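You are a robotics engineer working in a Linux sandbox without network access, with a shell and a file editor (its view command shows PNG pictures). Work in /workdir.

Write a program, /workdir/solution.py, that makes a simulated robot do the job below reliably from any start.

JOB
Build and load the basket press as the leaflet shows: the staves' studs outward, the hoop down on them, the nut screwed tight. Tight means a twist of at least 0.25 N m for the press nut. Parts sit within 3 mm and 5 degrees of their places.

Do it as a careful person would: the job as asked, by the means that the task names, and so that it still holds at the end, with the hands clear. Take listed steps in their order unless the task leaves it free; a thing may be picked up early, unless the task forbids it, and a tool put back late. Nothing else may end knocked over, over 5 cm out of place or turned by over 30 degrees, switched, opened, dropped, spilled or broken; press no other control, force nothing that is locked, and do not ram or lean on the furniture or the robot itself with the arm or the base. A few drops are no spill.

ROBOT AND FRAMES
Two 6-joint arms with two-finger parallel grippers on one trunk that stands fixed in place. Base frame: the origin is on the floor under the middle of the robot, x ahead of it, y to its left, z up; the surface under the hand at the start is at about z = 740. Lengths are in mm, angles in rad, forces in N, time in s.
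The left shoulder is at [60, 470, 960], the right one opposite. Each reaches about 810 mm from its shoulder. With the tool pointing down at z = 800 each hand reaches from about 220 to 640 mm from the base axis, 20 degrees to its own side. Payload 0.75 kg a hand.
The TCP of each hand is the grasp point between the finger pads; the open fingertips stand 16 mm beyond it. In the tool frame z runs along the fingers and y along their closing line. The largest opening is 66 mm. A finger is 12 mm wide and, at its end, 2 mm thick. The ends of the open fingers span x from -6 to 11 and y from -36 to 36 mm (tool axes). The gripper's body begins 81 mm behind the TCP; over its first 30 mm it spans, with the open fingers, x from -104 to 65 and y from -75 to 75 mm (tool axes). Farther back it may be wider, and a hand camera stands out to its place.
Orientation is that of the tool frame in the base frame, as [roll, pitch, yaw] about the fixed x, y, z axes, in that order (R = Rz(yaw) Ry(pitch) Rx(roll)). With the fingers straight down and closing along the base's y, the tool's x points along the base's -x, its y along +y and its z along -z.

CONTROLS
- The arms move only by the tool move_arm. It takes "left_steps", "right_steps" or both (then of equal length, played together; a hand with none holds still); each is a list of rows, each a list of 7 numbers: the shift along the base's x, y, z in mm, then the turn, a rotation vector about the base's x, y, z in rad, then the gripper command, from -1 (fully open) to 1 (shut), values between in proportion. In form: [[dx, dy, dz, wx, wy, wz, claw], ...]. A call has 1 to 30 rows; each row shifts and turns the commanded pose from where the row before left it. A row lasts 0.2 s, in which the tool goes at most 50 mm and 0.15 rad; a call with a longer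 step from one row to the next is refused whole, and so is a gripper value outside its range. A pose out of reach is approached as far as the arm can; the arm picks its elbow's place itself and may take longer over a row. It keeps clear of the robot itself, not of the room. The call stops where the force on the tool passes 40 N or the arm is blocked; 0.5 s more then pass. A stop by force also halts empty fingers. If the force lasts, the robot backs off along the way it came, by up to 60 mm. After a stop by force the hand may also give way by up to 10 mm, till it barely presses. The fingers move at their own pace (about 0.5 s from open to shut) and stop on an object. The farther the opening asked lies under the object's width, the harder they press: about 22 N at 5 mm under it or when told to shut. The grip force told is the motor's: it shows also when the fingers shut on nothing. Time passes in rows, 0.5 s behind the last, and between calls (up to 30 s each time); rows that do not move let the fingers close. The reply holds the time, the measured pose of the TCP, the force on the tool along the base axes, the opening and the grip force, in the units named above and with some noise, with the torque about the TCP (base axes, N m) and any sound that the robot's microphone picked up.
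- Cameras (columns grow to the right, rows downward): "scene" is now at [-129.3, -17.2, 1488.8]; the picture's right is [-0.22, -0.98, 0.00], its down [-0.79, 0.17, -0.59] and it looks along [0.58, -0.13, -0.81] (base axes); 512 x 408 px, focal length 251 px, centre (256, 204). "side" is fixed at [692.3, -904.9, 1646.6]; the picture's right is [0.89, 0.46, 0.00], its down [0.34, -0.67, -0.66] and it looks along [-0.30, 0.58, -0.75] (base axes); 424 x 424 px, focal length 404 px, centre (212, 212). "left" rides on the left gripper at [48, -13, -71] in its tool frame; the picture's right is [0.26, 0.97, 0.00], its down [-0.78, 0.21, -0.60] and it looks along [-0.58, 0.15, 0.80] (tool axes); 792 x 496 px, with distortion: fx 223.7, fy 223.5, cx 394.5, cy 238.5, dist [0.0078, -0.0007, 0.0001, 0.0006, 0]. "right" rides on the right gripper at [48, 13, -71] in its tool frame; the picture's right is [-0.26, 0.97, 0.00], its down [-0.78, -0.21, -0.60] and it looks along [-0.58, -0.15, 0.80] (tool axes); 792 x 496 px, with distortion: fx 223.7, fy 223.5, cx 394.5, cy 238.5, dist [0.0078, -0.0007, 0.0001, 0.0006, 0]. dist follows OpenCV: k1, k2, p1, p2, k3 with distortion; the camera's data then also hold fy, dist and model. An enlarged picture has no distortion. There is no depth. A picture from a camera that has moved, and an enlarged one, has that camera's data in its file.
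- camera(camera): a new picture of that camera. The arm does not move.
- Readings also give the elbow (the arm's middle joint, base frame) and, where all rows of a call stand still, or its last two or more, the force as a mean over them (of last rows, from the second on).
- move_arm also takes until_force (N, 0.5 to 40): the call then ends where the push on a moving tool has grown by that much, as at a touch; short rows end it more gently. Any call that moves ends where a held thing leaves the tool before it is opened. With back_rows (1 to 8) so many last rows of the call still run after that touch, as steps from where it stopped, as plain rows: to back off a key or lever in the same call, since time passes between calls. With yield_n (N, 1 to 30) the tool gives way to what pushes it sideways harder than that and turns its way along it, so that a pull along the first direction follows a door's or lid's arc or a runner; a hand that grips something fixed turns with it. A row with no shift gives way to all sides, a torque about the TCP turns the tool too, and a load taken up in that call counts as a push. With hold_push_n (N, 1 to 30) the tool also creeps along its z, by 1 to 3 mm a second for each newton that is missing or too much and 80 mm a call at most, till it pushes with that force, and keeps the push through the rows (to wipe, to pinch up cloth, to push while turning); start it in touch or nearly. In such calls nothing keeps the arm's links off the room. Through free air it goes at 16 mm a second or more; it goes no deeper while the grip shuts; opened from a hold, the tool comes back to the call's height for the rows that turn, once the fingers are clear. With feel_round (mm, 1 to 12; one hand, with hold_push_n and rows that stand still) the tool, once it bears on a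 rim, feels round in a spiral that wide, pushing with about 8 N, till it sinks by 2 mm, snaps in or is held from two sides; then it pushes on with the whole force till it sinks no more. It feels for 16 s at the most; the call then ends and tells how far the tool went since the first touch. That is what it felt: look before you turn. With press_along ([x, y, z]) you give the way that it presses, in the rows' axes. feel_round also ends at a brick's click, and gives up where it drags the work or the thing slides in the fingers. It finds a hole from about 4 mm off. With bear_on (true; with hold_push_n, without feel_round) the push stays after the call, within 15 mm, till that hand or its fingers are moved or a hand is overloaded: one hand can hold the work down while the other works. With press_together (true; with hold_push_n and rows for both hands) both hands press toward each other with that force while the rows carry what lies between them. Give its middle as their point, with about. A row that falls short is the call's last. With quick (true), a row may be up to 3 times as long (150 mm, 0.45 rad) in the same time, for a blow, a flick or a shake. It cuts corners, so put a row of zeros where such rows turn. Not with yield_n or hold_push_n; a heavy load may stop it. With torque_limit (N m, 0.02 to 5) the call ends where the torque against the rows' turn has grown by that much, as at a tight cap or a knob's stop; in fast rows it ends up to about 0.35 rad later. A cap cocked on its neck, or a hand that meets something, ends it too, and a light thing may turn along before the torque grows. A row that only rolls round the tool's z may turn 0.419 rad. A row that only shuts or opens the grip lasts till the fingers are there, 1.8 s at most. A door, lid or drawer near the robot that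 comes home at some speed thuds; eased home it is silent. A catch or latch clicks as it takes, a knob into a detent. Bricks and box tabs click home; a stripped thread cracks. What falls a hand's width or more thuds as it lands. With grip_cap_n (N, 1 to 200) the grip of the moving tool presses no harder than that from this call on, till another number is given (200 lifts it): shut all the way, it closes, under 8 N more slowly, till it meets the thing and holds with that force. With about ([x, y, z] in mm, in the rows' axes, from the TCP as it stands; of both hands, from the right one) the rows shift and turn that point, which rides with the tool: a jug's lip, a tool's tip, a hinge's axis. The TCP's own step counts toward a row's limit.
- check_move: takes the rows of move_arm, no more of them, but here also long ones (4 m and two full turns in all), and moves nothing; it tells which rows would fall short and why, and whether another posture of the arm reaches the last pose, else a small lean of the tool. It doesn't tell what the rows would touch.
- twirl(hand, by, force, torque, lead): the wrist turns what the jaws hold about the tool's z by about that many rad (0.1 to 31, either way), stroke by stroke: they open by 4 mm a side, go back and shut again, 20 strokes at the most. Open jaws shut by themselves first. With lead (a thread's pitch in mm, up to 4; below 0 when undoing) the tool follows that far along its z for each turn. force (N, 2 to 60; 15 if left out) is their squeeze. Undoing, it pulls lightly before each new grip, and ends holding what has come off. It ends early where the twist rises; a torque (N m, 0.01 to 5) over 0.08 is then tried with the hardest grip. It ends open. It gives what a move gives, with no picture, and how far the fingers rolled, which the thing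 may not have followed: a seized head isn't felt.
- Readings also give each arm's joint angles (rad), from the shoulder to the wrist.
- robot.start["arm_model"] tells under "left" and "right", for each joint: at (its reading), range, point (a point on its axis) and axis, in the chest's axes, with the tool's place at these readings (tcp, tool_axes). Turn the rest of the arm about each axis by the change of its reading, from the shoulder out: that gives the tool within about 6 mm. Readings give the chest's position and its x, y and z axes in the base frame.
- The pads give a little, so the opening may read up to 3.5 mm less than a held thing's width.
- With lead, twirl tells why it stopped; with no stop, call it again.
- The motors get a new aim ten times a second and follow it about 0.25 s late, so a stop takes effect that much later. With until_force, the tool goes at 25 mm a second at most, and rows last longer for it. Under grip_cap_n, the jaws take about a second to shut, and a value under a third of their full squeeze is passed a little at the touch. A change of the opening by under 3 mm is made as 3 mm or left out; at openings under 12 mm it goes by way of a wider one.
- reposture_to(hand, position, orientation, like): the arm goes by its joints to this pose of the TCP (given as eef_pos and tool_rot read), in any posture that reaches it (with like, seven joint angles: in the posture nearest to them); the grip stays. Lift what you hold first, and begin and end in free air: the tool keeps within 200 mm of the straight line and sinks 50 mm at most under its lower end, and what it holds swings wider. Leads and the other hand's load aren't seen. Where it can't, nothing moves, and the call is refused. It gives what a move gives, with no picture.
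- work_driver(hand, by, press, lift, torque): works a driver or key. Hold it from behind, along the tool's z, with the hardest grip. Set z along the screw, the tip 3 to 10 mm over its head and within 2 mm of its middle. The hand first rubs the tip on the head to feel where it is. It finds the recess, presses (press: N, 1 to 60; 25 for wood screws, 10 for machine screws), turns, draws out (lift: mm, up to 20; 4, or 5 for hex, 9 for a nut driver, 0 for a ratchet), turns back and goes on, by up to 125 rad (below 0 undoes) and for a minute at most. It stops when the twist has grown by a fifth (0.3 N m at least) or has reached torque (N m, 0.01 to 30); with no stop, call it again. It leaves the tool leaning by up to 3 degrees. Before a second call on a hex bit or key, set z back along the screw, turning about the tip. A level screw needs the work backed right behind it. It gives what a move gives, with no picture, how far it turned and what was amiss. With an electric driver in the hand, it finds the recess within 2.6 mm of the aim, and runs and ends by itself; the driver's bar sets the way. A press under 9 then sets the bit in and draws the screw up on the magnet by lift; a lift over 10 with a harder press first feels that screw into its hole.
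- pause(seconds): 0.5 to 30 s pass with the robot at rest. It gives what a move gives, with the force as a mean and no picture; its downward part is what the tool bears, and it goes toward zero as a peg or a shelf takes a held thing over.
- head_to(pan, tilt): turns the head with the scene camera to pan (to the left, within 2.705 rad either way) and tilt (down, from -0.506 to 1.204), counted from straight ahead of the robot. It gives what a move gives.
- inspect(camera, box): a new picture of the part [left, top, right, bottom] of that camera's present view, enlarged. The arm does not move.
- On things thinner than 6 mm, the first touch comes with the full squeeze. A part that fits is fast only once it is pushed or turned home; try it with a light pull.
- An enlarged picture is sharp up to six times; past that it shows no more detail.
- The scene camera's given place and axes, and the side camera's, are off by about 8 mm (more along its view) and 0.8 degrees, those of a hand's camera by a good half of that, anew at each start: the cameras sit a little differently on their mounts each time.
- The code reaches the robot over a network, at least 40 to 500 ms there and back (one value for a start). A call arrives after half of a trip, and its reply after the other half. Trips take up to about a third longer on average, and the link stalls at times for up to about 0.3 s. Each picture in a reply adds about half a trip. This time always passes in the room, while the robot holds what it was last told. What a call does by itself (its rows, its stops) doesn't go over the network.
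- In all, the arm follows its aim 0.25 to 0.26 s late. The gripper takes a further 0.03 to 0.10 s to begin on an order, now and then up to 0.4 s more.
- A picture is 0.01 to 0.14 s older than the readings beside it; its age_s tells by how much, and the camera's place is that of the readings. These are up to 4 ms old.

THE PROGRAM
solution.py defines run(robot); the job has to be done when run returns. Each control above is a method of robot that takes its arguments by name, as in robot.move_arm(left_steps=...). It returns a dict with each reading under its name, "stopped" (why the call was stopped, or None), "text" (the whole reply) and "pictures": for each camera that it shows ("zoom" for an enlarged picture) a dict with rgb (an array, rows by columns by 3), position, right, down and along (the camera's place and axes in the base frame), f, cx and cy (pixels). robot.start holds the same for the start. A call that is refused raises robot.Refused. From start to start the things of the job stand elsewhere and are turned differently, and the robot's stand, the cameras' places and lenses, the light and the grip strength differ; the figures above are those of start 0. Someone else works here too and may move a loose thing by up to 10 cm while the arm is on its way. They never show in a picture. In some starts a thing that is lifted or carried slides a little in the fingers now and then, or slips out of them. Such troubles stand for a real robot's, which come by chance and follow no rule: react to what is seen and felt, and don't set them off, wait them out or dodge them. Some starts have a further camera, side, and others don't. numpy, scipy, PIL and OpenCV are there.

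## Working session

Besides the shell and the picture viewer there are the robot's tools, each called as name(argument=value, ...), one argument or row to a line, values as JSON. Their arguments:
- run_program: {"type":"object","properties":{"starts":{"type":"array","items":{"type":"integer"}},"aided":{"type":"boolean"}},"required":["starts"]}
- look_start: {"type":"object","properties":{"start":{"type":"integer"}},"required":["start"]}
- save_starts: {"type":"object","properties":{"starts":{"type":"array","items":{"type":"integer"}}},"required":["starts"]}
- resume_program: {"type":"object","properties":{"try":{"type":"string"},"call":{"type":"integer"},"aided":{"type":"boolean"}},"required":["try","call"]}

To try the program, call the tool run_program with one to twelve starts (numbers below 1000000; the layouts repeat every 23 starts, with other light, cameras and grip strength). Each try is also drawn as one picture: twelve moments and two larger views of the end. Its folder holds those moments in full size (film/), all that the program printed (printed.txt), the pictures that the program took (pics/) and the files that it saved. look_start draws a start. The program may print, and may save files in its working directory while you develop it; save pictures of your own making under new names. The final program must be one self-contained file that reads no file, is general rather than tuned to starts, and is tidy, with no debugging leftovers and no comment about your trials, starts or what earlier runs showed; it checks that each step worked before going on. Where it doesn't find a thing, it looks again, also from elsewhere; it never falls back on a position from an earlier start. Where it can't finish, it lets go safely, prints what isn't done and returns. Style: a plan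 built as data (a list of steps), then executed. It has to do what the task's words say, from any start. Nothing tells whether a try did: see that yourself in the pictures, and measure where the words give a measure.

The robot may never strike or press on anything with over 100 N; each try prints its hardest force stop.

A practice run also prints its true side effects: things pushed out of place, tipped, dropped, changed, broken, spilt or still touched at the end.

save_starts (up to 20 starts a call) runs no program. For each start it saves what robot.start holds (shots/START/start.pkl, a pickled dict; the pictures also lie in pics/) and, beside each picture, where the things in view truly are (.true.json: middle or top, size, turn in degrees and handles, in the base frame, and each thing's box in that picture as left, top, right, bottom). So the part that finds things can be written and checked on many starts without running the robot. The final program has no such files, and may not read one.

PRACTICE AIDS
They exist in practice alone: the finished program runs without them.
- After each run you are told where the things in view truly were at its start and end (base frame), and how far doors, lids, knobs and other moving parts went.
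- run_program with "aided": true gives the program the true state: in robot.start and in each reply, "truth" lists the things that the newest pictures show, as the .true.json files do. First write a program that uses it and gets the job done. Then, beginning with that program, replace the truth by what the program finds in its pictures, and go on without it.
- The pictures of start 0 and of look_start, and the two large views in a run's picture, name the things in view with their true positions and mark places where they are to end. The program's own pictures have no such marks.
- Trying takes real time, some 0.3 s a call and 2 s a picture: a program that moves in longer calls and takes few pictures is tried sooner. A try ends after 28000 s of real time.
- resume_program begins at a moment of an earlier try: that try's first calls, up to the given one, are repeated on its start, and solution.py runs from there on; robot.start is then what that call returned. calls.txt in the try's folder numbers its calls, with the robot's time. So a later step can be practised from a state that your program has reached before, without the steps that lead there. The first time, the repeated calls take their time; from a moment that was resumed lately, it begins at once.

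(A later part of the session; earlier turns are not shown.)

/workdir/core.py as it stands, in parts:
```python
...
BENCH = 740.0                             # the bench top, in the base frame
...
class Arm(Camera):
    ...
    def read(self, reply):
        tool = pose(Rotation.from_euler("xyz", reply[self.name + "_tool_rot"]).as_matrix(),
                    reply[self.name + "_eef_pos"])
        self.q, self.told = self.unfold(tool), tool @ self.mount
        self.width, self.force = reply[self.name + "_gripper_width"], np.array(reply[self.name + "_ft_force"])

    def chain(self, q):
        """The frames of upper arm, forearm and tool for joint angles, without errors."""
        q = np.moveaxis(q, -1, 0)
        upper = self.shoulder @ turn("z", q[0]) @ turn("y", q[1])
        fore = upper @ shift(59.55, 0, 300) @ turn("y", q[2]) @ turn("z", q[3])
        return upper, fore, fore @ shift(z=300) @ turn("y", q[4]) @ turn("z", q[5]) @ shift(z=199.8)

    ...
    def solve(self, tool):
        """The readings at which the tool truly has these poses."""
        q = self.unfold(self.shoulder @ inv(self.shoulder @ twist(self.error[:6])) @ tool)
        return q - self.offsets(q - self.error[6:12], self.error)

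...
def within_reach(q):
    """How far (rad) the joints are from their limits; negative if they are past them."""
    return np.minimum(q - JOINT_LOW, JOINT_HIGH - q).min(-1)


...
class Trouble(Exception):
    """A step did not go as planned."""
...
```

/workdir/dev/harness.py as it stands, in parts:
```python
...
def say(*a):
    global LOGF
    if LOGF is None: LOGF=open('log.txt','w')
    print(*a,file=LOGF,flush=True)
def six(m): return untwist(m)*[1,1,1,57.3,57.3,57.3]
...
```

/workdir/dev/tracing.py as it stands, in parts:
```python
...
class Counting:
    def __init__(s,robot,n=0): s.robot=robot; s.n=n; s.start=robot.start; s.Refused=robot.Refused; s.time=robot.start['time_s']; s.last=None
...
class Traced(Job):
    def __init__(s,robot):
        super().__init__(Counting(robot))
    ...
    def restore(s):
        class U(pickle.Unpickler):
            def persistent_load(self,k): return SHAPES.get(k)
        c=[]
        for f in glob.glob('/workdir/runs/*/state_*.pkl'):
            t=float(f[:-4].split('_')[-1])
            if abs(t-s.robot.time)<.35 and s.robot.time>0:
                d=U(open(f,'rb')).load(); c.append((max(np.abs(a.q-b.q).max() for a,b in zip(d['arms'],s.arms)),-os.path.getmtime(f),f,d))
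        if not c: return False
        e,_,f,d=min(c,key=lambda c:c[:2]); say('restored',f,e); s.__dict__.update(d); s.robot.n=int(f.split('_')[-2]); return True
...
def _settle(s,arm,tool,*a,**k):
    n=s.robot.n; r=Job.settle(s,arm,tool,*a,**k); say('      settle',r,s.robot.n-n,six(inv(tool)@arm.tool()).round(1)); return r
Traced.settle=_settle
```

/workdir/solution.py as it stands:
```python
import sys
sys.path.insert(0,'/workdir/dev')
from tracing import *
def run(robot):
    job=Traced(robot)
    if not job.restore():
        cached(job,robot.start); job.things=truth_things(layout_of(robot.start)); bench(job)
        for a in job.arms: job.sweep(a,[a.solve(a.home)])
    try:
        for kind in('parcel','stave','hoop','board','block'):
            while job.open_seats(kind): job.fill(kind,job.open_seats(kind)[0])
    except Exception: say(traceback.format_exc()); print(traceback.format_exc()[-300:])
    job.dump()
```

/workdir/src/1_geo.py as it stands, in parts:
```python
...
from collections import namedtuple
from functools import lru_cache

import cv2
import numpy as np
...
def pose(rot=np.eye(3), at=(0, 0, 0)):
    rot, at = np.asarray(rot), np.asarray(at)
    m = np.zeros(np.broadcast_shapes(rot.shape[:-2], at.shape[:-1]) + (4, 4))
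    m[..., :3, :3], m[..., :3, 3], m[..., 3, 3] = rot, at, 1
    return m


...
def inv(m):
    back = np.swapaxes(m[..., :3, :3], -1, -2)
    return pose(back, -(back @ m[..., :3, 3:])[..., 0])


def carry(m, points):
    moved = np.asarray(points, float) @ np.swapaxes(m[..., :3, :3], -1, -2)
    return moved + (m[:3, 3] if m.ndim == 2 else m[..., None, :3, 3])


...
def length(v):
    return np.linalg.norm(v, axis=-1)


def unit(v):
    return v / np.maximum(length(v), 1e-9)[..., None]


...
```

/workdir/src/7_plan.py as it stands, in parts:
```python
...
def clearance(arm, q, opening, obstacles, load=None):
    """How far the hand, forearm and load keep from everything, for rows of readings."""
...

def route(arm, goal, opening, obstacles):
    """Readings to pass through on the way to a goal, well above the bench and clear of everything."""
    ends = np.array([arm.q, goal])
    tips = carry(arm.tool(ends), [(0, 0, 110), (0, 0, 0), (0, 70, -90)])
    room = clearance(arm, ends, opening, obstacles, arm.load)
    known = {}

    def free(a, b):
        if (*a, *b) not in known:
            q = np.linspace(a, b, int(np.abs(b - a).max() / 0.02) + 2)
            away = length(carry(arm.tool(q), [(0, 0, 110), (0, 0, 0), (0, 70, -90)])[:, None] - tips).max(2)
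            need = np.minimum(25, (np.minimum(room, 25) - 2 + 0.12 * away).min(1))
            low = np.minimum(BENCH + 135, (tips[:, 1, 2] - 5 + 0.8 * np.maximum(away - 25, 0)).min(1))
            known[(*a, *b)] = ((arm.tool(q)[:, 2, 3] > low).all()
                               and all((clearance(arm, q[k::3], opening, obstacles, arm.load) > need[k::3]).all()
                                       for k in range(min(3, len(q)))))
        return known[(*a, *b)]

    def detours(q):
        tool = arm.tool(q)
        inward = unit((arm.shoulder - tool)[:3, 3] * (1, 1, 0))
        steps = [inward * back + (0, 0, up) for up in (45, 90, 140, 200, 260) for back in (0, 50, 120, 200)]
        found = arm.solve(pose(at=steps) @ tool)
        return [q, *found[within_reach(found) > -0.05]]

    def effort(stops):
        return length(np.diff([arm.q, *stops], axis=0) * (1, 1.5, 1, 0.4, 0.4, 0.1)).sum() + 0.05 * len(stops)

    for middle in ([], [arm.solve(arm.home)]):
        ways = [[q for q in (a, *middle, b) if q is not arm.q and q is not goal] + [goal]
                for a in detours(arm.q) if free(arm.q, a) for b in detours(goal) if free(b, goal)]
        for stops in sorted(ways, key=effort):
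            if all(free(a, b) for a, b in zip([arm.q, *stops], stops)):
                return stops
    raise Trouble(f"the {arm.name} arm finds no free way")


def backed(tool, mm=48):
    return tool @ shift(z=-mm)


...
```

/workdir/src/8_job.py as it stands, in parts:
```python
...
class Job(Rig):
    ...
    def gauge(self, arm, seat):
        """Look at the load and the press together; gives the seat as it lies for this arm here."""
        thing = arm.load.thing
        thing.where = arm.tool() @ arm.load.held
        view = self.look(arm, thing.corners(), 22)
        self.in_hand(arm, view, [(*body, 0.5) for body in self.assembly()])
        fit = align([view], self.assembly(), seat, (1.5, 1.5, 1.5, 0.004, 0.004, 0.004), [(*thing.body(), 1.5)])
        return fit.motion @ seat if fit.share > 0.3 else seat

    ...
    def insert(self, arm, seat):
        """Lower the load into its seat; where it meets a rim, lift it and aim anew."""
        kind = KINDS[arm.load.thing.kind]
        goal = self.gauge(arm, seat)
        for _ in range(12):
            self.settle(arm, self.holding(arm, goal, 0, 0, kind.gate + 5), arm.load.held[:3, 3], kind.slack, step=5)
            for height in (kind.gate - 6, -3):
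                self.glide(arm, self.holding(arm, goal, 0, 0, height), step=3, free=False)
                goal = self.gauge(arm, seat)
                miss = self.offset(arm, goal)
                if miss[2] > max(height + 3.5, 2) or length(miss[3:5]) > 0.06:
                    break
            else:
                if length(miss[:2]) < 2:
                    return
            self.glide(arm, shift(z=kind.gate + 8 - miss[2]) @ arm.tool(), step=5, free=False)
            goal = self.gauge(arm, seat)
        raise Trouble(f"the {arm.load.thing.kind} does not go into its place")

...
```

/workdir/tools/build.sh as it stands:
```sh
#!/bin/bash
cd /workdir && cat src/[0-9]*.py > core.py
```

run_program(
  starts=[0],
)

```text
start 0: the program ran to its end; ended at 299 s after 176 calls; force stops 0; side effects: bp stave is still touched; picture: runs/012_start0/film.png
truly, at the start (base frame, mm): oak stave middle [308.0, 195.0, 792.0], turned -113.0 degrees; oak stave middle [306.0, 292.0, 792.0], turned 86.0 degrees; oak stave middle [524.0, -269.0, 792.0], turned 156.0 degrees; oak stave middle [520.0, -189.0, 792.0], turned 50.0 degrees; oak stave middle [243.0, 203.0, 792.0], turned -15.0 degrees; oak stave middle [534.0, 56.0, 792.0], turned 10.0 degrees; oak stave middle [232.0, -226.0, 792.0], turned -169.0 degrees; oak stave middle [468.0, -326.0, 792.0], turned 54.0 degrees; iron hoop middle [488.0, -524.0, 748.0], turned -27.0 degrees; pomace parcel middle [456.0, -104.0, 780.0], turned 126.0 degrees; half board middle [280.0, -364.0, 753.0], turned -55.0 degrees; press block middle [271.0, -708.0, 753.0], turned 79.0 degrees; pomace parcel middle [312.0, 92.0, 780.0], turned -75.0 degrees; half board middle [259.0, -561.0, 753.0], turned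 -21.0 degrees; press block middle [420.0, -699.0, 753.0], turned -32.0 degrees; press nut middle [236.0, -14.0, 756.0], turned 87.0 degrees
truly, at the end (base frame, mm): oak stave middle [308.0, 195.0, 792.0], turned -113.0 degrees; oak stave middle [306.0, 292.0, 792.0], turned 86.0 degrees; oak stave middle [524.0, -269.0, 792.0], turned 156.0 degrees; oak stave middle [519.0, -190.0, 814.0], turned 50.0 degrees; oak stave middle [243.0, 203.0, 792.0], turned -15.0 degrees; oak stave middle [534.0, 56.0, 792.0], turned 10.0 degrees; oak stave middle [422.0, -158.0, 842.0], turned 135.0 degrees; oak stave middle [440.0, -200.0, 842.0], turned 90.0 degrees; iron hoop middle [488.0, -524.0, 748.0], turned -27.0 degrees; pomace parcel middle [352.0, -199.0, 830.0], turned 89.0 degrees; half board middle [280.0, -364.0, 753.0], turned -55.0 degrees; press block middle [271.0, -708.0, 753.0], turned 79.0 degrees; pomace parcel middle [409.0, -202.0, 830.0], turned -90.0 degrees; half board middle [259.0, -561.0, 753.0], turned -21.0 degrees; press block middle [420.0, -699.0, 753.0], turned -32.0 degrees; press nut middle [236.0, -14.0, 756.0], turned 87.0 degrees
           ~~~~~~~~~~~^^^^^^^^^^^^^^^^^^
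  File "/workdir/core.py", line 968, in travel
    stops = route(mover, goal, width, self.obstacles(*load))
  File "/workdir/core.py", line 824, in route
    raise Trouble(f"the {arm.name} arm finds no free way")
core.Trouble: the right arm finds no free way
```

```bash
cd /workdir && cut -c1-200 runs/012_start0/log.txt | grep -v "^  File\|^    [a-z~]" | head -120
```

```text
== 2 parcel 1 right from [312.  92. 740.] to [ 411. -198.  790.] more 0 cost 1.5 w 36.4 pad [15.  0. 71.] lean 30 swivel 0.00 0.3s
   5 locate 0.53/249 [ 2.3  3.4 -0.1  0.2  0.   0.2]
      settle True 4 [ 1.9 -0.   0.8 -0.2  0.1  0.2]
      settle True 3 [ 0.3  0.9  1.  -0.2 -0.   0.1]
   16 in_hand 0.46/224 [-0.4  0.5 -1.   1.6  0.1 -1.2]
   18 gauge 0.55/223 [ 0.8  0.  -0.   0.2 -0.2  0. ] | 0.79/380 [-0.5 -0.1  0.1 -0.  -0.1  0. ]
      off [ 3.2 16.6 33.5  0.1 -0.2  0. ] held [0.7 2.  0.7 2.1 0.1 0.1] w 36.5 F [ 0.2  0.3 -0.3]
      settle True 2 [-0.4  0.5 -0.9 -0.1 -0.1 -0.4]
   22 gauge 0.54/225 [-0.4 -0.3  0.1 -0.1  0.5 -0. ] | 0.80/381 [-0.5  0.1 -0.  -0.  -0.   0. ]
      off [ 1.2 -0.3  9.6 -0.1 -0.8  0.5] held [ 0.9  2.2  0.7  2.  -0.4  0.2] w 36.5 F [-0.3 -0.6 -0.3]
   24 gauge 0.51/194 [ 0.8  0.1  0.1 -0.2 -0.4  0.1] | 0.81/382 [-0.7  0.1 -0.2 -0.1  0.   0. ]
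      off [ 0.4  1.4 -0.3 -0.2  0.5 -0.4] held [0.9 1.9 0.3 1.8 0.  0.2] w 36.5 F [-1.5 -2.5  6.5]
== 27 parcel 0 right from [ 456. -104.  740.] to [ 356. -198.  790.] more 0 cost 2.9 w 36.4 pad [15.  0. 76.] lean 30 swivel 0.00 0.9s
   30 locate 0.61/247 [ 4.   1.5  0.2 -0.1  0.3  0.6]
      settle True 2 [ 0.8  0.5  1.6 -0.1  0.1  0.1]
      settle True 1 [-0.2  0.2 -0.3 -0.3 -0.2 -0.1]
   37 in_hand 0.57/217 [-0.9 -0.2 -0.8  0.3  0.9  0.3]
   40 gauge 0.55/210 [ 1.9  0.4  0.3 -0.1 -1.3 -0.1] | 0.69/408 [ 0.4  0.1  0.9  0.3 -0.2 -0.2]
      off [ 2.7 14.1 33.4 -0.6  1.1  0.6] held [ 0.6 -0.1  0.   0.1  0.4 -0.2] w 36.5 F [-1.8 -2.1 -1.3]
      settle True 2 [ 0.2  0.2 -0.  -0.  -0.1 -0.4]
   44 gauge 0.54/209 [ 0.2 -0.1 -0.1 -0.1  0.   0. ] | 0.65/516 [ 0.4  0.1  0.7  0.3 -0.  -0.2]
      off [ 0.1  0.5 11.7 -0.  -0.3 -0.1] held [ 0.9 -0.1  0.   0.   0.4 -0.2] w 36.5 F [ 0.4  0.8 -0.7]
   46 gauge 0.52/192 [ 0.2 -0.1  0.2 -0.2 -0.1 -0. ] | 0.67/543 [ 0.4 -0.1  0.3  0.2 -0.1 -0.1]
      off [-0.2  0.3 -0.4 -0.2  0.5 -0.2] held [ 0.8 -0.2 -0.2 -0.1  0.5 -0.1] w 36.5 F [0.5 1.8 3.9]
== 49 stave 7 right from [ 232. -228.  740.] to [ 424. -158.  790.] more 0 cost 0.5 w 10 pad [ 0.  0. 92.] lean 1 swivel 0.00 1.0s
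   51 locate 0.68/191 [ 3.6  1.5  0.3  0.1  0.  -0.5]
      settle True 1 [-0.7  0.3 -1.  -0.3 -0.2  0.2]
      settle True 2 [-0.4  0.1 -0.3 -0.1  0.   0.1]
   58 in_hand 0.72/165 [-0.2 -0.2  0.6  0.1  0.2 -0.2]
   60 gauge 0.76/169 [ 0.1  0.1 -1.1  0.  -0.3 -0.2] | 0.52/627 [-0.1 -0.1  0.3 -0.2  0.1  0. ]
      off [-0.4 15.3 30.3 -0.6 -0.6  0.2] held [ 0.2 -0.3  0.6 -0.1 -0.1  0.4] w 8.9 F [ 5.2  4.1 -0.4]
      settle True 2 [-0.1 -0.1  1.8  0.1 -0.1  0.1]
   64 gauge 0.74/148 [ 0.5 -0.1  0.6 -0.1  0.1  0.3] | 0.47/549 [-0.6  0.2  0.2 -0.1  0.2 -0. ]
      off [ 0.3 -0.4  9.1 -0.1  0.2 -0.2] held [-0.5 -0.1 -0.   0.   0.   0.1] w 8.9 F [0.2 1.6 1.9]
   66 gauge 0.76/142 [-0.4  0.3 -0.1  1.  -0.1 -0.1] | 0.47/530 [-0.3  0.4  0.4 -0.1 -0.1  0.1]
      off [ 0.5 -0.3 -0.1 -0.9  0.1  0.1] held [ 0.  -1.4  0.1 -0.9 -0.   0.2] w 8.9 F [ 1.   0.7 11.1]
== 69 stave 6 right from [ 466. -325.  740.] to [ 441. -198.  790.] more 0 cost 0.5 w 10 pad [ 0.  0. 92.] lean 1 swivel 0.00 0.6s
   71 locate 0.64/194 [ 3.8  1.8  0.4  0.1 -0.  -0.2]
      settle True 0 [ 1.1 -0.9  0.3 -0.2  0.  -0.2]
      settle True 1 [ 0.4  0.  -0.2 -0.2  0.  -0.3]
   76 in_hand 0.70/162 [-1.   0.3  0.7  0.3  0.1  0.1]
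   78 gauge 0.79/162 [ 0.2 -0.1  0.1 -0.1  0.2 -0.1] | 0.55/431 [-0.4 -0.1 -1.7 -0.3  0.3 -0. ]
      off [-4.  17.1 36.9 -0.   0.1 -0.1] held [-0.3  0.1 -0.8  0.2 -0.3 -0. ] w 8.9 F [-4.2 -2.4 -1.4]
      settle True 2 [-0.4  0.4  0.5 -0.1  0.1 -0. ]
   82 gauge 0.70/156 [ 0.6  0.4 -2.7 -2.2 -0.3 -0.5] | 0.53/325 [-0.1 -0.1  0.1  0.  -0.2  0.1]
      off [-1.9 -0.1 17.6 -2.1  1.6  0.6] held [-0.3 -3.8  2.  -1.9  0.   0.4] w 9.1 F [-0.2 -1.5 13.2]
   84 gauge 0.78/160 [ 0.4 -0.2 -0.5  1.3 -0.5  0.1] | 0.57/370 [-0.1 -0.1 -0.1 -0.1 -0.2  0.1]
      off [-1.7  0.3 23.8 -1.1  1.9  0.4] held [-0.7 -1.6  2.4 -0.6  0.5  0.3] w 8.9 F [ 0.8  0.  -3.1]
      settle False 5 [ 0.5 -0.7  0.2 -0.  -0.1  0. ]
   91 gauge 0.75/168 [-0.4  0.1 -0.5 -1.6  0.4 -0.2] | 0.58/331 [-0.2 -0.1  0.2 -0.1 -0.1 -0.1]
      off [ 0.2  2.4 18.6 -0.5 -0.2  0.1] held [-0.4 -4.1  3.  -2.2  0.1  0.5] w 9.1 F [ 0.6 -1.6 16. ]
   93 gauge 0.76/162 [ 0.  -0.1  0.2  1.5 -0.   0.2] | 0.58/355 [-0.1 -0.1 -0.2  0.1 -0.1 -0.2]
      off [-0.2  2.3 23.8  0.3 -0.3  0.2] held [-0.4 -1.8  2.8 -0.7  0.2  0.3] w 8.9 F [ 0.2  0.3 -2.6]
      settle True 4 [ 0.2  0.1  0.  -0.2  0.  -0.1]
   99 gauge 0.79/145 [ 0.  -0.1  1.6 -0.3  0.6  0.1] | 0.56/314 [-0.  -0.  -0.1  0.  -0.2 -0. ]
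      off [ 0.8  0.   9.8 -0.2 -0.4 -0.1] held [ 0.5 -2.2  1.2 -1.  -0.4  0.2] w 9.1 F [ 0.7  1.1 -0.3]
   101 gauge 0.75/141 [-0.1 -0.5 -1.4 -1.   0.2 -0.1] | 0.51/297 [-0.3  0.5 -0.2 -0.1  0.1 -0. ]
      off [-0.1 -0.1  2.4 -0.5 -0.1  0.3] held [ 0.7 -3.2  2.7 -2.  -0.6  0.3] w 9.1 F [-0.6 -1.8 12.6]
   103 gauge 0.77/164 [ 0.4  0.5 -0.4  1.4  0.1 -0.1] | 0.59/359 [ 0.1 -0.4 -0.1  0.1 -0.3  0. ]
      off [ 0.2  0.3 23.5  0.3  0.3  0.6] held [ 1.2 -1.6  3.1 -0.6 -0.7  0.4] w 8.9 F [ 0.   0.8 -3.2]
      settle True 3 [ 0.3 -0.3 -0.5  0.2 -0.2 -0. ]
   108 gauge 0.77/143 [-0.2  0.   0.1  0.5 -0.3 -0.3] | 0.60/299 [-0.1 -0.1 -0.1 -0.  -0.1 -0. ]
      off [ 0.5 -0.4  9.1  0.6 -0.3  0.2] held [ 0.7 -0.8  2.9 -0.1 -0.4  0.7] w 8.9 F [-1.  -1.1 -0.2]
   110 gauge 0.77/142 [-0.2  0.2 -0.1 -0.9  0.1 -0. ] | 0.50/305 [-0.3 -0.   0.1 -0.1  0.  -0.1]
      off [ 0.5 -0.   2.6 -0.5  0.1  0.1] held [ 0.7 -2.4  3.  -1.  -0.6  0.7] w 9.1 F [-1.4 -1.  11. ]
   112 gauge 0.73/160 [ 0.4  0.   0.4  1.3 -0.6  0.2] | 0.59/359 [ 0.1 -0.4  0.1  0.1 -0.3  0. ]
      off [ 1.4 -1.2 23.1  0.2  0.8 -0.1] held [ 0.2 -0.4  2.6  0.3 -0.   0.5] w 8.9 F [ 0.7  0.9 -2.7]
      settle False 5 [ 0.7  0.5 -0.1 -0.   0.1 -0.5]
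   119 gauge 0.78/140 [-0.2  0.1  0.4 -0.   0.1 -0. ] | 0.55/315 [ 0.  -0.2 -0.9  0.1  0.  -0.1]
      off [-0.2 -0.2 10.4  0.1 -0.5  0.1] held [ 0.1 -0.4  2.2  0.3 -0.1  0.5] w 8.9 F [-0.1 -0.6  2.1]
   121 gauge 0.75/141 [ 0.  -0.8 -1.1 -1.9  0.1  0.1] | 0.54/301 [ 0.   0.3 -2.  -0.1  0.1  0. ]
      off [-0.3 -0.5  4.7 -1.5  0.  -0. ] held [ 0.2 -2.7  3.3 -1.6 -0.1  0.4] w 9.1 F [-0.5 -0.9 12.2]
   123 gauge 0.77/163 [ 0.2  0.6 -0.3  0.8  0.4  0.1] | 0.57/369 [-0.2 -0.3  0.   0.  -0.2  0.1]
      off [-0.2  1.  23.8 -0.9  0.3 -0.2] held [ 0.9 -2.1  3.6 -0.8 -0.5  0.4] w 8.9 F [ 1.   0.6 -3.1]
      settle True 4 [ 0.1 -0.7 -1.3 -0.1  0.1 -0.1]
   129 gauge 0.78/146 [ 0.1 -0.  -0.4  0.1 -0.3 -0.4] | 0.55/300 [-0.1 -0.3  0.2 -0.1 -0.   0. ]
      off [0.5 0.1 9.4 0.2 0.1 0.1] held [ 0.5 -1.9  4.  -0.7 -0.2  0.8] w 8.9 F [ 0.1 -0.1  1.1]
   131 gauge 0.76/153 [-0.  -0.1  0.4 -1.1  0.3  0.2] | 0.52/300 [ 0.   0.1  0.1 -0.1  0.  -0.1]
      off [ 0.1 -0.   2.5 -0.8 -0.   0.2] held [ 0.9 -3.5  3.6 -1.8 -0.4  0.6] w 9.1 F [-1.6 -0.2 13.7]
   133 gauge 0.75/166 [-0.3 -0.3  1.   1.   0.4  0.2] | 0.56/378 [-0.1 -0.1  0.1  0.1 -0.2 -0.1]
      off [-0.4  1.6 25.8  0.  -0.  -0.3] held [ 1.2 -1.6  2.5 -0.8 -0.8  0.3] w 8.9 F [ 0.1  0.9 -1.6]
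      settle True 2 [ 0.1 -0.2  0.1  0.1 -0.2 -0.2]
   137 gauge 0.76/146 [ 0.2  0.4 -0.4  0.2 -0.1 -0. ] | 0.58/294 [-0.  -0.2  0.  -0.1 -0.1 -0. ]
      off [ 0.5 -0.4  8.2  0.2 -0.2 -0.1] held [ 1.3 -1.7  2.9 -0.6 -0.8  0.4] w 8.9 F [0.5 0.4 0.8]
   139 gauge 0.78/150 [-0.1  0.2 -1.3 -0.8 -0.1 -0.2] | 0.52/298 [-0.3 -0.1  0.2 -0.  -0.1 -0.1]
      off [ 0.3 -0.   3.  -0.8  0.3  0.3] held [ 1.  -3.1  4.3 -1.4 -0.7  0.6] w 9.1 F [-1.  -0.3 14.4]
   141 gauge 0.76/167 [ 0.1 -0.4  2.   0.6  0.4  0.4] | 0.57/367 [ 0.2 -0.2 -0.1 -0.  -0.1 -0.1]
      off [ 0.1  0.7 25.1 -0.4  0.2  0.1] held [ 1.6 -1.7  2.3 -0.8 -1.1  0.1] w 8.9 F [ 0.4  1.  -2.3]
      settle True 3 [-0.5 -0.4 -0.7 -0.1  0.  -0.1]
   146 gauge 0.77/146 [ 0.1  0.5 -1.3  0.3 -0.3 -0.2] | 0.59/297 [-0.2 -0.4  0.1 -0.1 -0.1  0. ]
      off [ 0.4 -0.3 10.9  0.4  0.3  0.2] held [ 1.2 -1.6  3.5 -0.5 -0.7  0.3] w 8.9 F [ 1.3 -0.3  0.8]
   148 gauge 0.76/148 [ 0.  -0.2 -0.5 -0.4 -0.2 -0.4] | 0.52/306 [-0.1 -0.1 -0.  -0.   0.  -0.1]
      off [-0.4  0.   3.2 -0.2  0.3  0.4] held [ 1.1 -2.1  4.  -0.9 -0.6  0.7] w 9.1 F [-4.3 -4.2  9.7]
   150 gauge 0.74/167 [-0.1  0.   0.5  0.2  0.6  0.3] | 0.57/376 [-0.1 -0.2  0.2  0.1 -0.1 -0.1]
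      off [-0.8  1.6 26.7  0.1  0.1  0. ] held [ 1.8 -1.9  3.5 -0.7 -1.1  0.3] w 8.9 F [ 1.   0.4 -2.1]
      settle True 1 [ 0.4  0.2 -1.1  0.1  0.  -0. ]
   153 gauge 0.74/145 [ 0.2 -0.  -0.   0.3 -0.3 -0.4] | 0.52/325 [-0.1 -0.1  0.  -0.1 -0.1  0.1]
      off [-0.4  0.3 10.9  0.4  0.1  0.2] held [ 1.6 -1.3  3.5 -0.4 -0.9  0.7] w 8.9 F [-0.3 -0.4  1.7]
   155 gauge 0.76/150 [ 0.  -0.  -0.8 -1.2  0.2 -0.2] | 0.54/299 [-0.2  0.1  0.1  0.1 -0.1 -0.1]
      off [-0.3  0.   3.2 -1.   0.1  0.3] held [ 2.  -3.1  4.4 -1.5 -1.1  0.9] w 9.1 F [-1.1 -2.2 12.7]
   157 gauge 0.76/170 [-0.2 -0.   1.7  0.7  0.5  0.4] | 0.56/395 [ 0.  -0.2 -0.3 -0.  -0.1 -0.1]
      off [-2.1  2.2 26.7 -0.1 -0.  -0.5] held [ 2.5 -2.   2.7 -0.8 -1.6  0.5] w 8.9 F [ 2.   1.8 -2.2]
      settle True 3 [ 0.3  0.3  0.9  0.1 -0.1 -0.2]
   162 gauge 0.72/153 [-0.5  0.2  0.8 -0.8  1.3  0.4] | 0.51/358 [-0.1 -0.2 -0.1  0.1 -0.3  0.2]
      off [ 1.  -0.3 13.2 -0.7 -0.7 -0.8] held [ 3.9 -3.4  1.9 -1.6 -2.8  0.1] w 9.1 F [0.3 0.6 1.1]
   164 gauge 0.75/149 [ 0.5 -0.4 -1.6 -0.5 -0.2 -0. ] | 0.51/312 [-0.1 -0.1  0.7 -0.1 -0.3  0. ]
      off [-0.1  0.3  1.1 -0.4  0.2  0.1] held [ 4.2 -3.7  3.5 -2.  -2.7  0.1] w 9.1 F [-0.2 -0.6 13.9]
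== 167 stave 0 right from [ 518. -187.  740.] to [ 383. -141.  790.] more 0 cost 0.5 w 10 pad [ 0.  0. 92.] lean 1 swivel 0.00 0.2s
   170 locate 0.65/178 [ 3.8  2.8  0.1 -0.1  0.   0.2]
      settle True 1 [-1.3 -0.1  1.6  0.  -0.4  0.1]
      settle True 1 [-0.   0.8 -1.2 -0.1 -0.3 -0.1]
   176 in_hand 0.65/168 [-0.2  0.   0.8  0.3  0.3 -0.2]
Traceback (most recent call last):
core.Trouble: the right arm finds no free way
```

```bash
cd /workdir && python3 - <<'EOF'
s=open('src/8_job.py').read()
s=s.replace("for height in (kind.gate - 6, -3):","for height in (kind.gate - 6, -1.5):").replace("if miss[2] > max(height + 3.5, 2) or","if miss[2] > max(height + 4.5, 4.5) or")
s=s.replace("seat, (1.5, 1.5, 1.5, 0.004, 0.004, 0.004)","seat, (1.5, 1.5, 0.7, 0.004, 0.004, 0.004)")
open('src/8_job.py','w').write(s)
s=open('src/7_plan.py').read()
i=s.index('def route'); j=s.index('def backed')
s=s[:i]+'''def route(arm, goal, opening, obstacles):
    """Readings to pass through on the way to a goal, well above the bench and clear of everything."""
    ends, probes = np.array([arm.q, goal]), [(0, 0, 110), (0, 0, 0), (0, 70, -90)]
    tips = carry(arm.tool(ends), probes)
    room = np.minimum(clearance(arm, ends, opening, obstacles, arm.load), 25)

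    @lru_cache(maxsize=None)
    def free(a, b, widening):
        q = np.linspace(a, b, int(np.abs(np.subtract(b, a)).max() / 0.02) + 2)
        away = length(carry(arm.tool(q), probes)[:, None] - tips).max(2)
        need = np.minimum(10 + 125 * widening, (room - 2 + widening * away).min(1))
        low = np.minimum(BENCH + 135, (tips[:, 1, 2] - 5 + 0.8 * np.maximum(away - 25, 0)).min(1))
        return (arm.tool(q)[:, 2, 3] > low).all() and all(
            (clearance(arm, q[k::3], opening, obstacles, arm.load) > need[k::3]).all() for k in range(min(3, len(q))))

    def detours(q, widening):
        """Straight ways out from one end, as lists of readings."""
        tool = arm.tool(q)
        inward = unit((arm.shoulder - tool)[:3, 3] * (1, 1, 0))
        steps = [inward * back + (0, 0, up) for up in (45, 90, 140, 200, 260) for back in (0, 30, 70, 120, 200)]
        found = arm.solve(pose(at=steps + [-tool[:3, 2] * back for back in (50, 100)]) @ tool)
        return [()] + [(tuple(p),) for p in found[within_reach(found) > -0.03] if free(tuple(q), tuple(p), widening)]

    def effort(stops):
        return length(np.diff(stops, axis=0) * (1, 1.5, 1, 0.4, 0.4, 0.1)).sum() + 0.05 * len(stops)

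    for widening in (0.12, 0.05, 0.0):
        for middle in ((), (tuple(arm.solve(arm.home)),)):
            ways = [(tuple(arm.q), *a, *middle, *b, tuple(goal))
                    for a, b in product(detours(arm.q, widening), detours(goal, widening))]
            for stops in sorted(ways, key=effort):
                if all(free(a, b, widening) for a, b in zip(stops, stops[1:])):
                    return np.array(stops[1:])
    raise Trouble(f"the {arm.name} arm finds no free way")


'''+s[j:]
open('src/7_plan.py','w').write(s)
s=open('src/1_geo.py').read()
s=s.replace('from functools import lru_cache\n','from functools import lru_cache\nfrom itertools import product\n')
open('src/1_geo.py','w').write(s)
s=open('dev/tracing.py').read()
s+='''
_route=core.route
def route2(arm,goal,*a):
    t0=time.time(); r=_route(arm,goal,*a)
    if time.time()-t0>1.5 or len(r)>3: say('      route',len(r),'%.1fs'%(time.time()-t0))
    return r
core.route=route2
'''
s=s.replace("say('      settle',r,s.robot.n-n,six(inv(tool)@arm.tool()).round(1)); return r","\n    if not r: say('      settle',r,s.robot.n-n,six(inv(tool)@arm.tool()).round(1))\n    return r").replace("*a,**k); \n","*a,**k)\n")
open('dev/tracing.py','w').write(s)
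EOF
tools/build.sh; python3 -c "import solution"; ls runs/012_start0/state*; sed -n 165,169p runs/012_start0/calls.txt | cut -c1-150
```

```text
runs/012_start0/state_0002_8.2.pkl
runs/012_start0/state_0027_54.9.pkl
runs/012_start0/state_0049_101.3.pkl
runs/012_start0/state_0069_141.9.pkl
runs/012_start0/state_0167_278.0.pkl
runs/012_start0/state_0176_298.7.pkl
165 274.0 s move_arm
166 276.2 s move_arm
167 278.0 s move_arm
168 285.2 s move_arm
169 289.7 s move_arm
```

resume_program(
  try="012_start0",
  call=167,
)

```text
start 0: the program crashed; ended at 278 s after 0 calls; force stops 0; side effects: none; picture: runs/013_start0/film.png
truly, at the start (base frame, mm): oak stave middle [308.0, 195.0, 792.0], turned -113.0 degrees; oak stave middle [306.0, 292.0, 792.0], turned 86.0 degrees; oak stave middle [524.0, -269.0, 792.0], turned 156.0 degrees; oak stave middle [520.0, -189.0, 792.0], turned 50.0 degrees; oak stave middle [243.0, 203.0, 792.0], turned -15.0 degrees; oak stave middle [534.0, 56.0, 792.0], turned 10.0 degrees; oak stave middle [232.0, -226.0, 792.0], turned -169.0 degrees; oak stave middle [468.0, -326.0, 792.0], turned 54.0 degrees; iron hoop middle [488.0, -524.0, 748.0], turned -27.0 degrees; pomace parcel middle [456.0, -104.0, 780.0], turned 126.0 degrees; half board middle [280.0, -364.0, 753.0], turned -55.0 degrees; press block middle [271.0, -708.0, 753.0], turned 79.0 degrees; pomace parcel middle [312.0, 92.0, 780.0], turned -75.0 degrees; half board middle [259.0, -561.0, 753.0], turned -21.0 degrees; press block middle [420.0, -699.0, 753.0], turned -32.0 degrees; press nut middle [236.0, -14.0, 756.0], turned 87.0 degrees
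truly, at the end (base frame, mm): oak stave middle [308.0, 195.0, 792.0], turned -113.0 degrees; oak stave middle [306.0, 292.0, 792.0], turned 86.0 degrees; oak stave middle [524.0, -269.0, 792.0], turned 156.0 degrees; oak stave middle [520.0, -189.0, 792.0], turned 50.0 degrees; oak stave middle [243.0, 203.0, 792.0], turned -15.0 degrees; oak stave middle [534.0, 56.0, 792.0], turned 10.0 degrees; oak stave middle [422.0, -158.0, 842.0], turned 135.0 degrees; oak stave middle [440.0, -200.0, 842.0], turned 90.0 degrees; iron hoop middle [488.0, -524.0, 748.0], turned -27.0 degrees; pomace parcel middle [352.0, -199.0, 830.0], turned 89.0 degrees; half board middle [280.0, -364.0, 753.0], turned -55.0 degrees; press block middle [271.0, -708.0, 753.0], turned 79.0 degrees; pomace parcel middle [409.0, -202.0, 830.0], turned -90.0 degrees; half board middle [259.0, -561.0, 753.0], turned -21.0 degrees; press block middle [420.0, -699.0, 753.0], turned -32.0 degrees; press nut middle [236.0, -14.0, 756.0], turned 87.0 degrees
Traceback (most recent call last):
  File "solution.py", line 5, in run
    job=Traced(robot)
  File "/workdir/dev/tracing.py", line 37, in __init__
    super().__init__(Counting(robot))
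    ~~~~~~~~~~~~~~~~^^^^^^^^^^^^^^^^^
  File "/workdir/core.py", line 942, in __init__
    super().__init__(robot)
    ~~~~~~~~~~~~~~~~^^^^^^^
  File "/workdir/core.py", line 652, in __init__
    self.scene = Camera("scene", robot.start)
                 ~~~~~~^^^^^^^^^^^^^^^^^^^^^^
  File "/workdir/core.py", line 474, in __init__
    self.name, picture = name, start["pictures"][name]
                               ~~~~~~~~~~~~~~~~~^^^^^^
KeyError: 'scene'
```

```bash
cd /workdir && python3 - <<'EOF'
s=open('dev/tracing.py').read()
s=s.replace('''        super().__init__(Counting(robot))
''','''        s.robot=Counting(robot); s.resumed=s.restore()
        if not s.resumed: super().__init__(s.robot)
''').replace("max(np.abs(a.q-b.q).max() for a,b in zip(d['arms'],s.arms))","max(round(length(a.chain(a.q)[2][:3,3]-s.robot.start[a.name+'_eef_pos'])/3) for a in d['arms'])").replace("<.35 and","<1.5 and")
open('dev/tracing.py','w').write(s)
EOF
sed -i 's/if not job.restore():/if not job.resumed:/' solution.py
```

```text
(no output)
```

resume_program(
  try="012_start0",
  call=167,
)

```text
start 0: the program ran to its end; ended at 1025 s after 382 calls; force stops 0; side effects: none; picture: runs/014_start0/film.png
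truly, at the start (base frame, mm): oak stave middle [308.0, 195.0, 792.0], turned -113.0 degrees; oak stave middle [306.0, 292.0, 792.0], turned 86.0 degrees; oak stave middle [524.0, -269.0, 792.0], turned 156.0 degrees; oak stave middle [520.0, -189.0, 792.0], turned 50.0 degrees; oak stave middle [243.0, 203.0, 792.0], turned -15.0 degrees; oak stave middle [534.0, 56.0, 792.0], turned 10.0 degrees; oak stave middle [232.0, -226.0, 792.0], turned -169.0 degrees; oak stave middle [468.0, -326.0, 792.0], turned 54.0 degrees; iron hoop middle [488.0, -524.0, 748.0], turned -27.0 degrees; pomace parcel middle [456.0, -104.0, 780.0], turned 126.0 degrees; half board middle [280.0, -364.0, 753.0], turned -55.0 degrees; press block middle [271.0, -708.0, 753.0], turned 79.0 degrees; pomace parcel middle [312.0, 92.0, 780.0], turned -75.0 degrees; half board middle [259.0, -561.0, 753.0], turned -21.0 degrees; press block middle [420.0, -699.0, 753.0], turned -32.0 degrees; press nut middle [236.0, -14.0, 756.0], turned 87.0 degrees
truly, at the end (base frame, mm): oak stave middle [320.0, -200.0, 842.0], turned -90.0 degrees; oak stave middle [380.0, -259.0, 842.0], turned 0.0 degrees; oak stave middle [422.0, -242.0, 842.0], turned 45.0 degrees; oak stave middle [380.0, -141.0, 842.0], turned -179.0 degrees; oak stave middle [338.0, -158.0, 842.0], turned -135.0 degrees; oak stave middle [338.0, -242.0, 842.0], turned -45.0 degrees; oak stave middle [422.0, -158.0, 842.0], turned 135.0 degrees; oak stave middle [440.0, -200.0, 842.0], turned 90.0 degrees; iron hoop middle [380.0, -201.0, 872.0], turned 91.0 degrees; pomace parcel middle [353.0, -199.0, 830.0], turned 89.0 degrees; half board middle [355.0, -199.0, 883.0], turned 90.0 degrees; press block middle [379.0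, -178.0, 895.0], turned -90.0 degrees; pomace parcel middle [409.0, -202.0, 830.0], turned -90.0 degrees; half board middle [406.0, -199.0, 883.0], turned -90.0 degrees; press block middle [379.0, -221.0, 895.0], turned -90.0 degrees; press nut middle [236.0, -14.0, 756.0], turned 87.0 degrees
```

```bash
cd /workdir && grep -E "^==|STOP|SOUND|route" runs/014_start0/log.txt | cut -c1-150; awk '/== .* hoop/{p=1} p' runs/014_start0/log.txt | cut -c1-140 | grep -v gauge | head -70
```

```text
== 167 stave 0 right from [ 518. -187.  740.] to [ 383. -141.  790.] more 0 cost 0.5 w 10 pad [ 0.  0. 92.] lean 1 swivel 0.00 0.4s
== 190 stave 5 right from [ 523. -271.  740.] to [ 424. -238.  790.] more 0 cost 0.5 w 10 pad [ 0.  0. 92.] lean 1 swivel 0.00 0.3s
== 213 stave 1 left from [244. 205. 740.] to [320.  40. 740.] more 1 cost 1.8 w 10 pad [ 0.  0. 92.] lean 1 swivel 0.00 0.7s
== 234 stave 1 right from [323.  36. 741.] to [ 343. -158.  790.] more 0 cost 0.5 w 10 pad [ 0.  0. 92.] lean 1 swivel 0.00 0.4s
== 266 stave 4 left from [304. 292. 740.] to [320.  40. 740.] more 1 cost 1.8 w 10 pad [ 0.  0. 92.] lean 1 swivel 0.00 0.4s
== 283 stave 4 right from [319.  37. 741.] to [ 384. -255.  790.] more 0 cost 0.5 w 10 pad [ 0.  0. 92.] lean 1 swivel 0.00 0.4s
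== 310 stave 2 right from [310. 194. 740.] to [ 327. -198.  790.] more 0 cost 1.4 w 10 pad [ 0.  0. 92.] lean 45 swivel 0.00 0.0s
== 336 stave 3 left from [534.  58. 740.] to [320.  40. 740.] more 1 cost 2.1 w 10 pad [ 0.  0. 92.] lean 30 swivel 0.00 0.6s
== 362 stave 3 right from [315.  41. 740.] to [ 343. -239.  790.] more 0 cost 0.5 w 10 pad [ 0.  0. 92.] lean 1 swivel 0.00 0.4s
== 392 hoop 0 right from [ 488. -524.  740.] to [ 384. -198.  864.] more 0 cost 1.4 w 6 pad [-77.   0.  10.] lean 1 swivel 0.00 0.5s
== 434 board 1 right from [ 259. -561.  740.] to [ 409. -198.  870.] more 0 cost 0.1 w 13.4 pad [ 0.  5. 21.] lean 1 swivel 0.00 0.1s
== 454 board 0 right from [ 280. -364.  740.] to [ 358. -198.  870.] more 0 cost 0.9 w 13.4 pad [ 0.  5. 21.] lean 1 swivel 0.00 0.1s
== 493 block 0 right from [ 271. -708.  740.] to [ 384. -177.  882.] more 0 cost 1.1 w 26 pad [  0. -21.  24.] lean 1 swivel 0.00 0.3s
== 528 block 1 right from [ 420. -699.  740.] to [ 384. -219.  882.] more 0 cost 1.1 w 26 pad [  0. -21.  24.] lean 1 swivel 0.00 0.2s
== 392 hoop 0 right from [ 488. -524.  740.] to [ 384. -198.  864.] more 0 cost 1.4 w 6 pad [-77.   0.  10.] lean 1 swivel 0.00 0.5s
   394 locate 0.82/238 [ 4.8  2.1 -0.2 -0.2  0.   0.2]
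   403 in_hand 0.43/49 [-2.1 -0.4  2.3  0.9  2.8  0.1]
      off [ 1.7  1.1 48.9  0.9  1.6 -1.1] held [  1.   -1.8 -10.1  -1.    5.   -1.1] w 5.5 F [-0.2 -0.4  1.2]
      off [ 0.7  2.1 26.6  0.2 -2.5  0.7] held [ 2.6 -0.2 -6.4 -0.9  2.6 -0.2] w 5.5 F [ 0.4 -0.4  2.2]
      off [ 0.9  1.9 39.   0.2 -2.4  1. ] held [ 1.3 -0.5 -5.2 -1.5  2.8 -0.1] w 5.7 F [ 0.5  1.  -4.8]
      off [-1.2 -0.  19.1 -0.1  1.6 -0.7] held [ 0.5 -0.9 -6.9 -1.6  4.2 -0.8] w 5.5 F [0.5 1.2 1.1]
      off [-2.3 -0.4  2.8 -1.8  1.4 -0.3] held [-1.4 -1.2 -4.6 -3.6  6.  -1. ] w 5.5 F [1.4 0.7 2.4]
      off [ 1.2  1.4 32.5 -1.2  3.4  0.6] held [ 0.5 -0.5 -9.2 -3.1  8.   0. ] w 5.5 F [ 1.2  1.2 -5.7]
      off [-0.   2.2 25.7  0.5 -1.   1.2] held [ 0.7  2.3 -6.5 -2.6  7.2  1.3] w 5.5 F [0.1 0.4 1.7]
      off [-2.1 -3.7  1.9 -1.6  1.4 -1.6] held [-2.  -1.  -9.  -3.7  9.  -0.7] w 5.7 F [-1.5 -2.5 12.8]
      off [ 0.5 -0.1 30.6  0.3  3.5  0.5] held [ -1.6   1.  -14.5  -2.   11.3   0.7] w 5.5 F [ 0.9  0.6 -4.2]
      off [ 1.6  0.3 23.   0.4 -0.2  0.1] held [ -0.3   0.5 -15.8  -1.8  11.4   0.5] w 5.5 F [ 0.3 -0.4  2.2]
      off [ 1.1 -0.5 -0.4 -0.2 -0.3 -0. ] held [ -0.5  -0.6 -17.4  -1.9  11.4  -0.1] w 5.5 F [-0.1 -0.3  6.2]
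== 434 board 1 right from [ 259. -561.  740.] to [ 409. -198.  870.] more 0 cost 0.1 w 13.4 pad [ 0.  5. 21.] lean 1 swivel 0.00 0.1s
   436 locate 0.66/236 [ 5.1  1.7 -0.  -0.   0.   0.5]
   442 in_hand 0.58/215 [ 0.1  0.2 -0.   0.2 -0.   0.5]
      off [-2.8 13.4 37.  -1.3  0.3  0.6] held [ 0.3 -0.3 -0.9 -1.6  0.3 -0.1] w 12.9 F [ 1.1 -0.1  0.8]
      off [ 0.5 -0.6 16.1  0.6 -0.2 -0.2] held [ 0.4 -0.2 -0.3 -1.   0.3 -0.1] w 12.9 F [-1.   0.   0.6]
      off [-1.5  0.1  0.7  0.   0.9  0.3] held [-0.2 -0.1  0.3 -1.1  1.1  0.2] w 12.9 F [-0.4 -0.6  6.2]
== 454 board 0 right from [ 280. -364.  740.] to [ 358. -198.  870.] more 0 cost 0.9 w 13.4 pad [ 0.  5. 21.] lean 1 swivel 0.00 0.1s
   457 locate 0.65/246 [ 4.4  1.4 -0.2  0.9 -0.3  0.4]
   462 in_hand 0.57/162 [ 0.6  0.2 -0.4 -0.5 -0.1 -0.2]
      off [ 1.1 13.9 40.3 -0.8 -0.4  0.1] held [ 0.2  1.5  0.2  0.  -0.9  0.1] w 12.9 F [-1.5 -2.5  0.3]
      settle False 5 [-0.3  0.9  0.1  0.1 -0.   0.2]
      off [-0.7  1.6 14.7  0.4  0.6 -0.4] held [ 0.2  1.7  0.2  0.6 -0.1 -0.1] w 12.9 F [-0.1  1.6  0.5]
      off [ 0.1  0.4 -1.   4.3 -0.  -0.4] held [-0.1  2.4 -0.8  5.  -0.2 -0.3] w 12.9 F [-2.5 -1.8 14.5]
      off [ 0.8 -0.7 32.8  1.4 -0.4  0.1] held [ 0.2  2.   1.   2.1 -0.6  0.2] w 12.9 F [ 0.5  2.1 -2.7]
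      off [ 0.1  1.3 15.6  0.7 -0.1  0.3] held [ 0.2  2.5  0.8  2.7 -0.5 -0. ] w 12.9 F [-0.3  0.5  1.9]
      off [ 1.4 -1.5 -0.7 -1.6 -0.9  0.5] held [ 0.4  1.7 -0.1  1.2 -1.6  0.3] w 12.9 F [-1.5 -1.6 13.9]
      off [ 1.6 -1.2 32.9  0.9  0.1  0.3] held [ 0.4  2.7  1.4  3.9 -1.   0.3] w 12.9 F [ 0.8  0.1 -3.9]
      off [ 0.1  1.8 15.4  3.3  0.3  0.4] held [ 0.2  3.7  0.2  7.5 -0.8  0.3] w 12.9 F [0.9 0.1 1.1]
      off [ 1.5 -1.2 -0.7  0.3 -0.5  0.5] held [ 0.4  3.5 -0.1  7.9 -1.4  0.5] w 12.9 F [-1.1 -1.5 12.8]
== 493 block 0 right from [ 271. -708.  740.] to [ 384. -177.  882.] more 0 cost 1.1 w 26 pad [  0. -21.  24.] lean 1 swivel 0.00 0.3s
   496 locate 0.72/170 [ 5.6  0.2  1.3 -0.7 -0.6  0.3]
   505 in_hand 0.71/112 [-1.   0.4  1.4 -0.  -0.9 -0.4]
      off [-16.1   1.1  28.1  -0.1   0.3   0.5] held [ 0.1  0.6 -2.6  0.8 -0.7  0.3] w 25.1 F [0.8 0.3 1.5]
      off [-1.3  0.8  9.8 -0.4 -0.4  0.6] held [ 0.3  0.6 -1.7  0.6 -0.8  0.4] w 25.1 F [-0.2  0.6  1.6]
      off [-2.1 -0.7  0.5 -0.1  0.8  0.1] held [ 0.2  0.3 -0.7  0.7 -0.2  0.8] w 25.1 F [-1.  -1.   6.8]
      off [-3.7  2.2 22.4  0.   0.3 -0.3] held [ 0.4  1.2 -1.3  0.9 -0.9  0.4] w 25.1 F [ 0.5  1.2 -3.1]
      off [-0.3 -1.3  6.7 -0.1  0.2  0.2] held [ 0.2  1.  -1.7  0.8 -0.7  0.4] w 25.1 F [0.1 0.9 1.2]
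      off [-0.3 -0.7  0.3 -0.2 -0.1  0.1] held [ 0.2  0.7 -0.6  0.9 -0.6  0.7] w 25.1 F [0.3 0.6 6.5]
== 528 block 1 right from [ 420. -699.  740.] to [ 384. -219.  882.] more 0 cost 1.1 w 26 pad [  0. -21.  24.] lean 1 swivel 0.00 0.2s
   530 locate 0.64/174 [4.8 1.4 0.1 0.5 0.7 0.2]
   538 in_hand 0.73/113 [-0.2  0.   0.6  0.6  0.2 -0.1]
      off [ 6.6  0.2 33.5  0.2  0.6 -0.4] held [ 0.5  0.2 -0.2 -0.2 -0.7  0.1] w 25.1 F [ 3.7  3.1 -0.6]
      off [-1.5  0.3  7.3 -0.2  0.2 -0.4] held [ 0.2  0.2 -1.3 -0.3 -0.4  0.1] w 25.1 F [-0.4  0.6  1.2]
      off [ 0.6  0.5  0.2 -0.2 -0.3  0.5] held [-0.1 -0.5 -0.1 -0.6 -0.6  0.4] w 25.1 F [-1.6 -1.   4. ]
```

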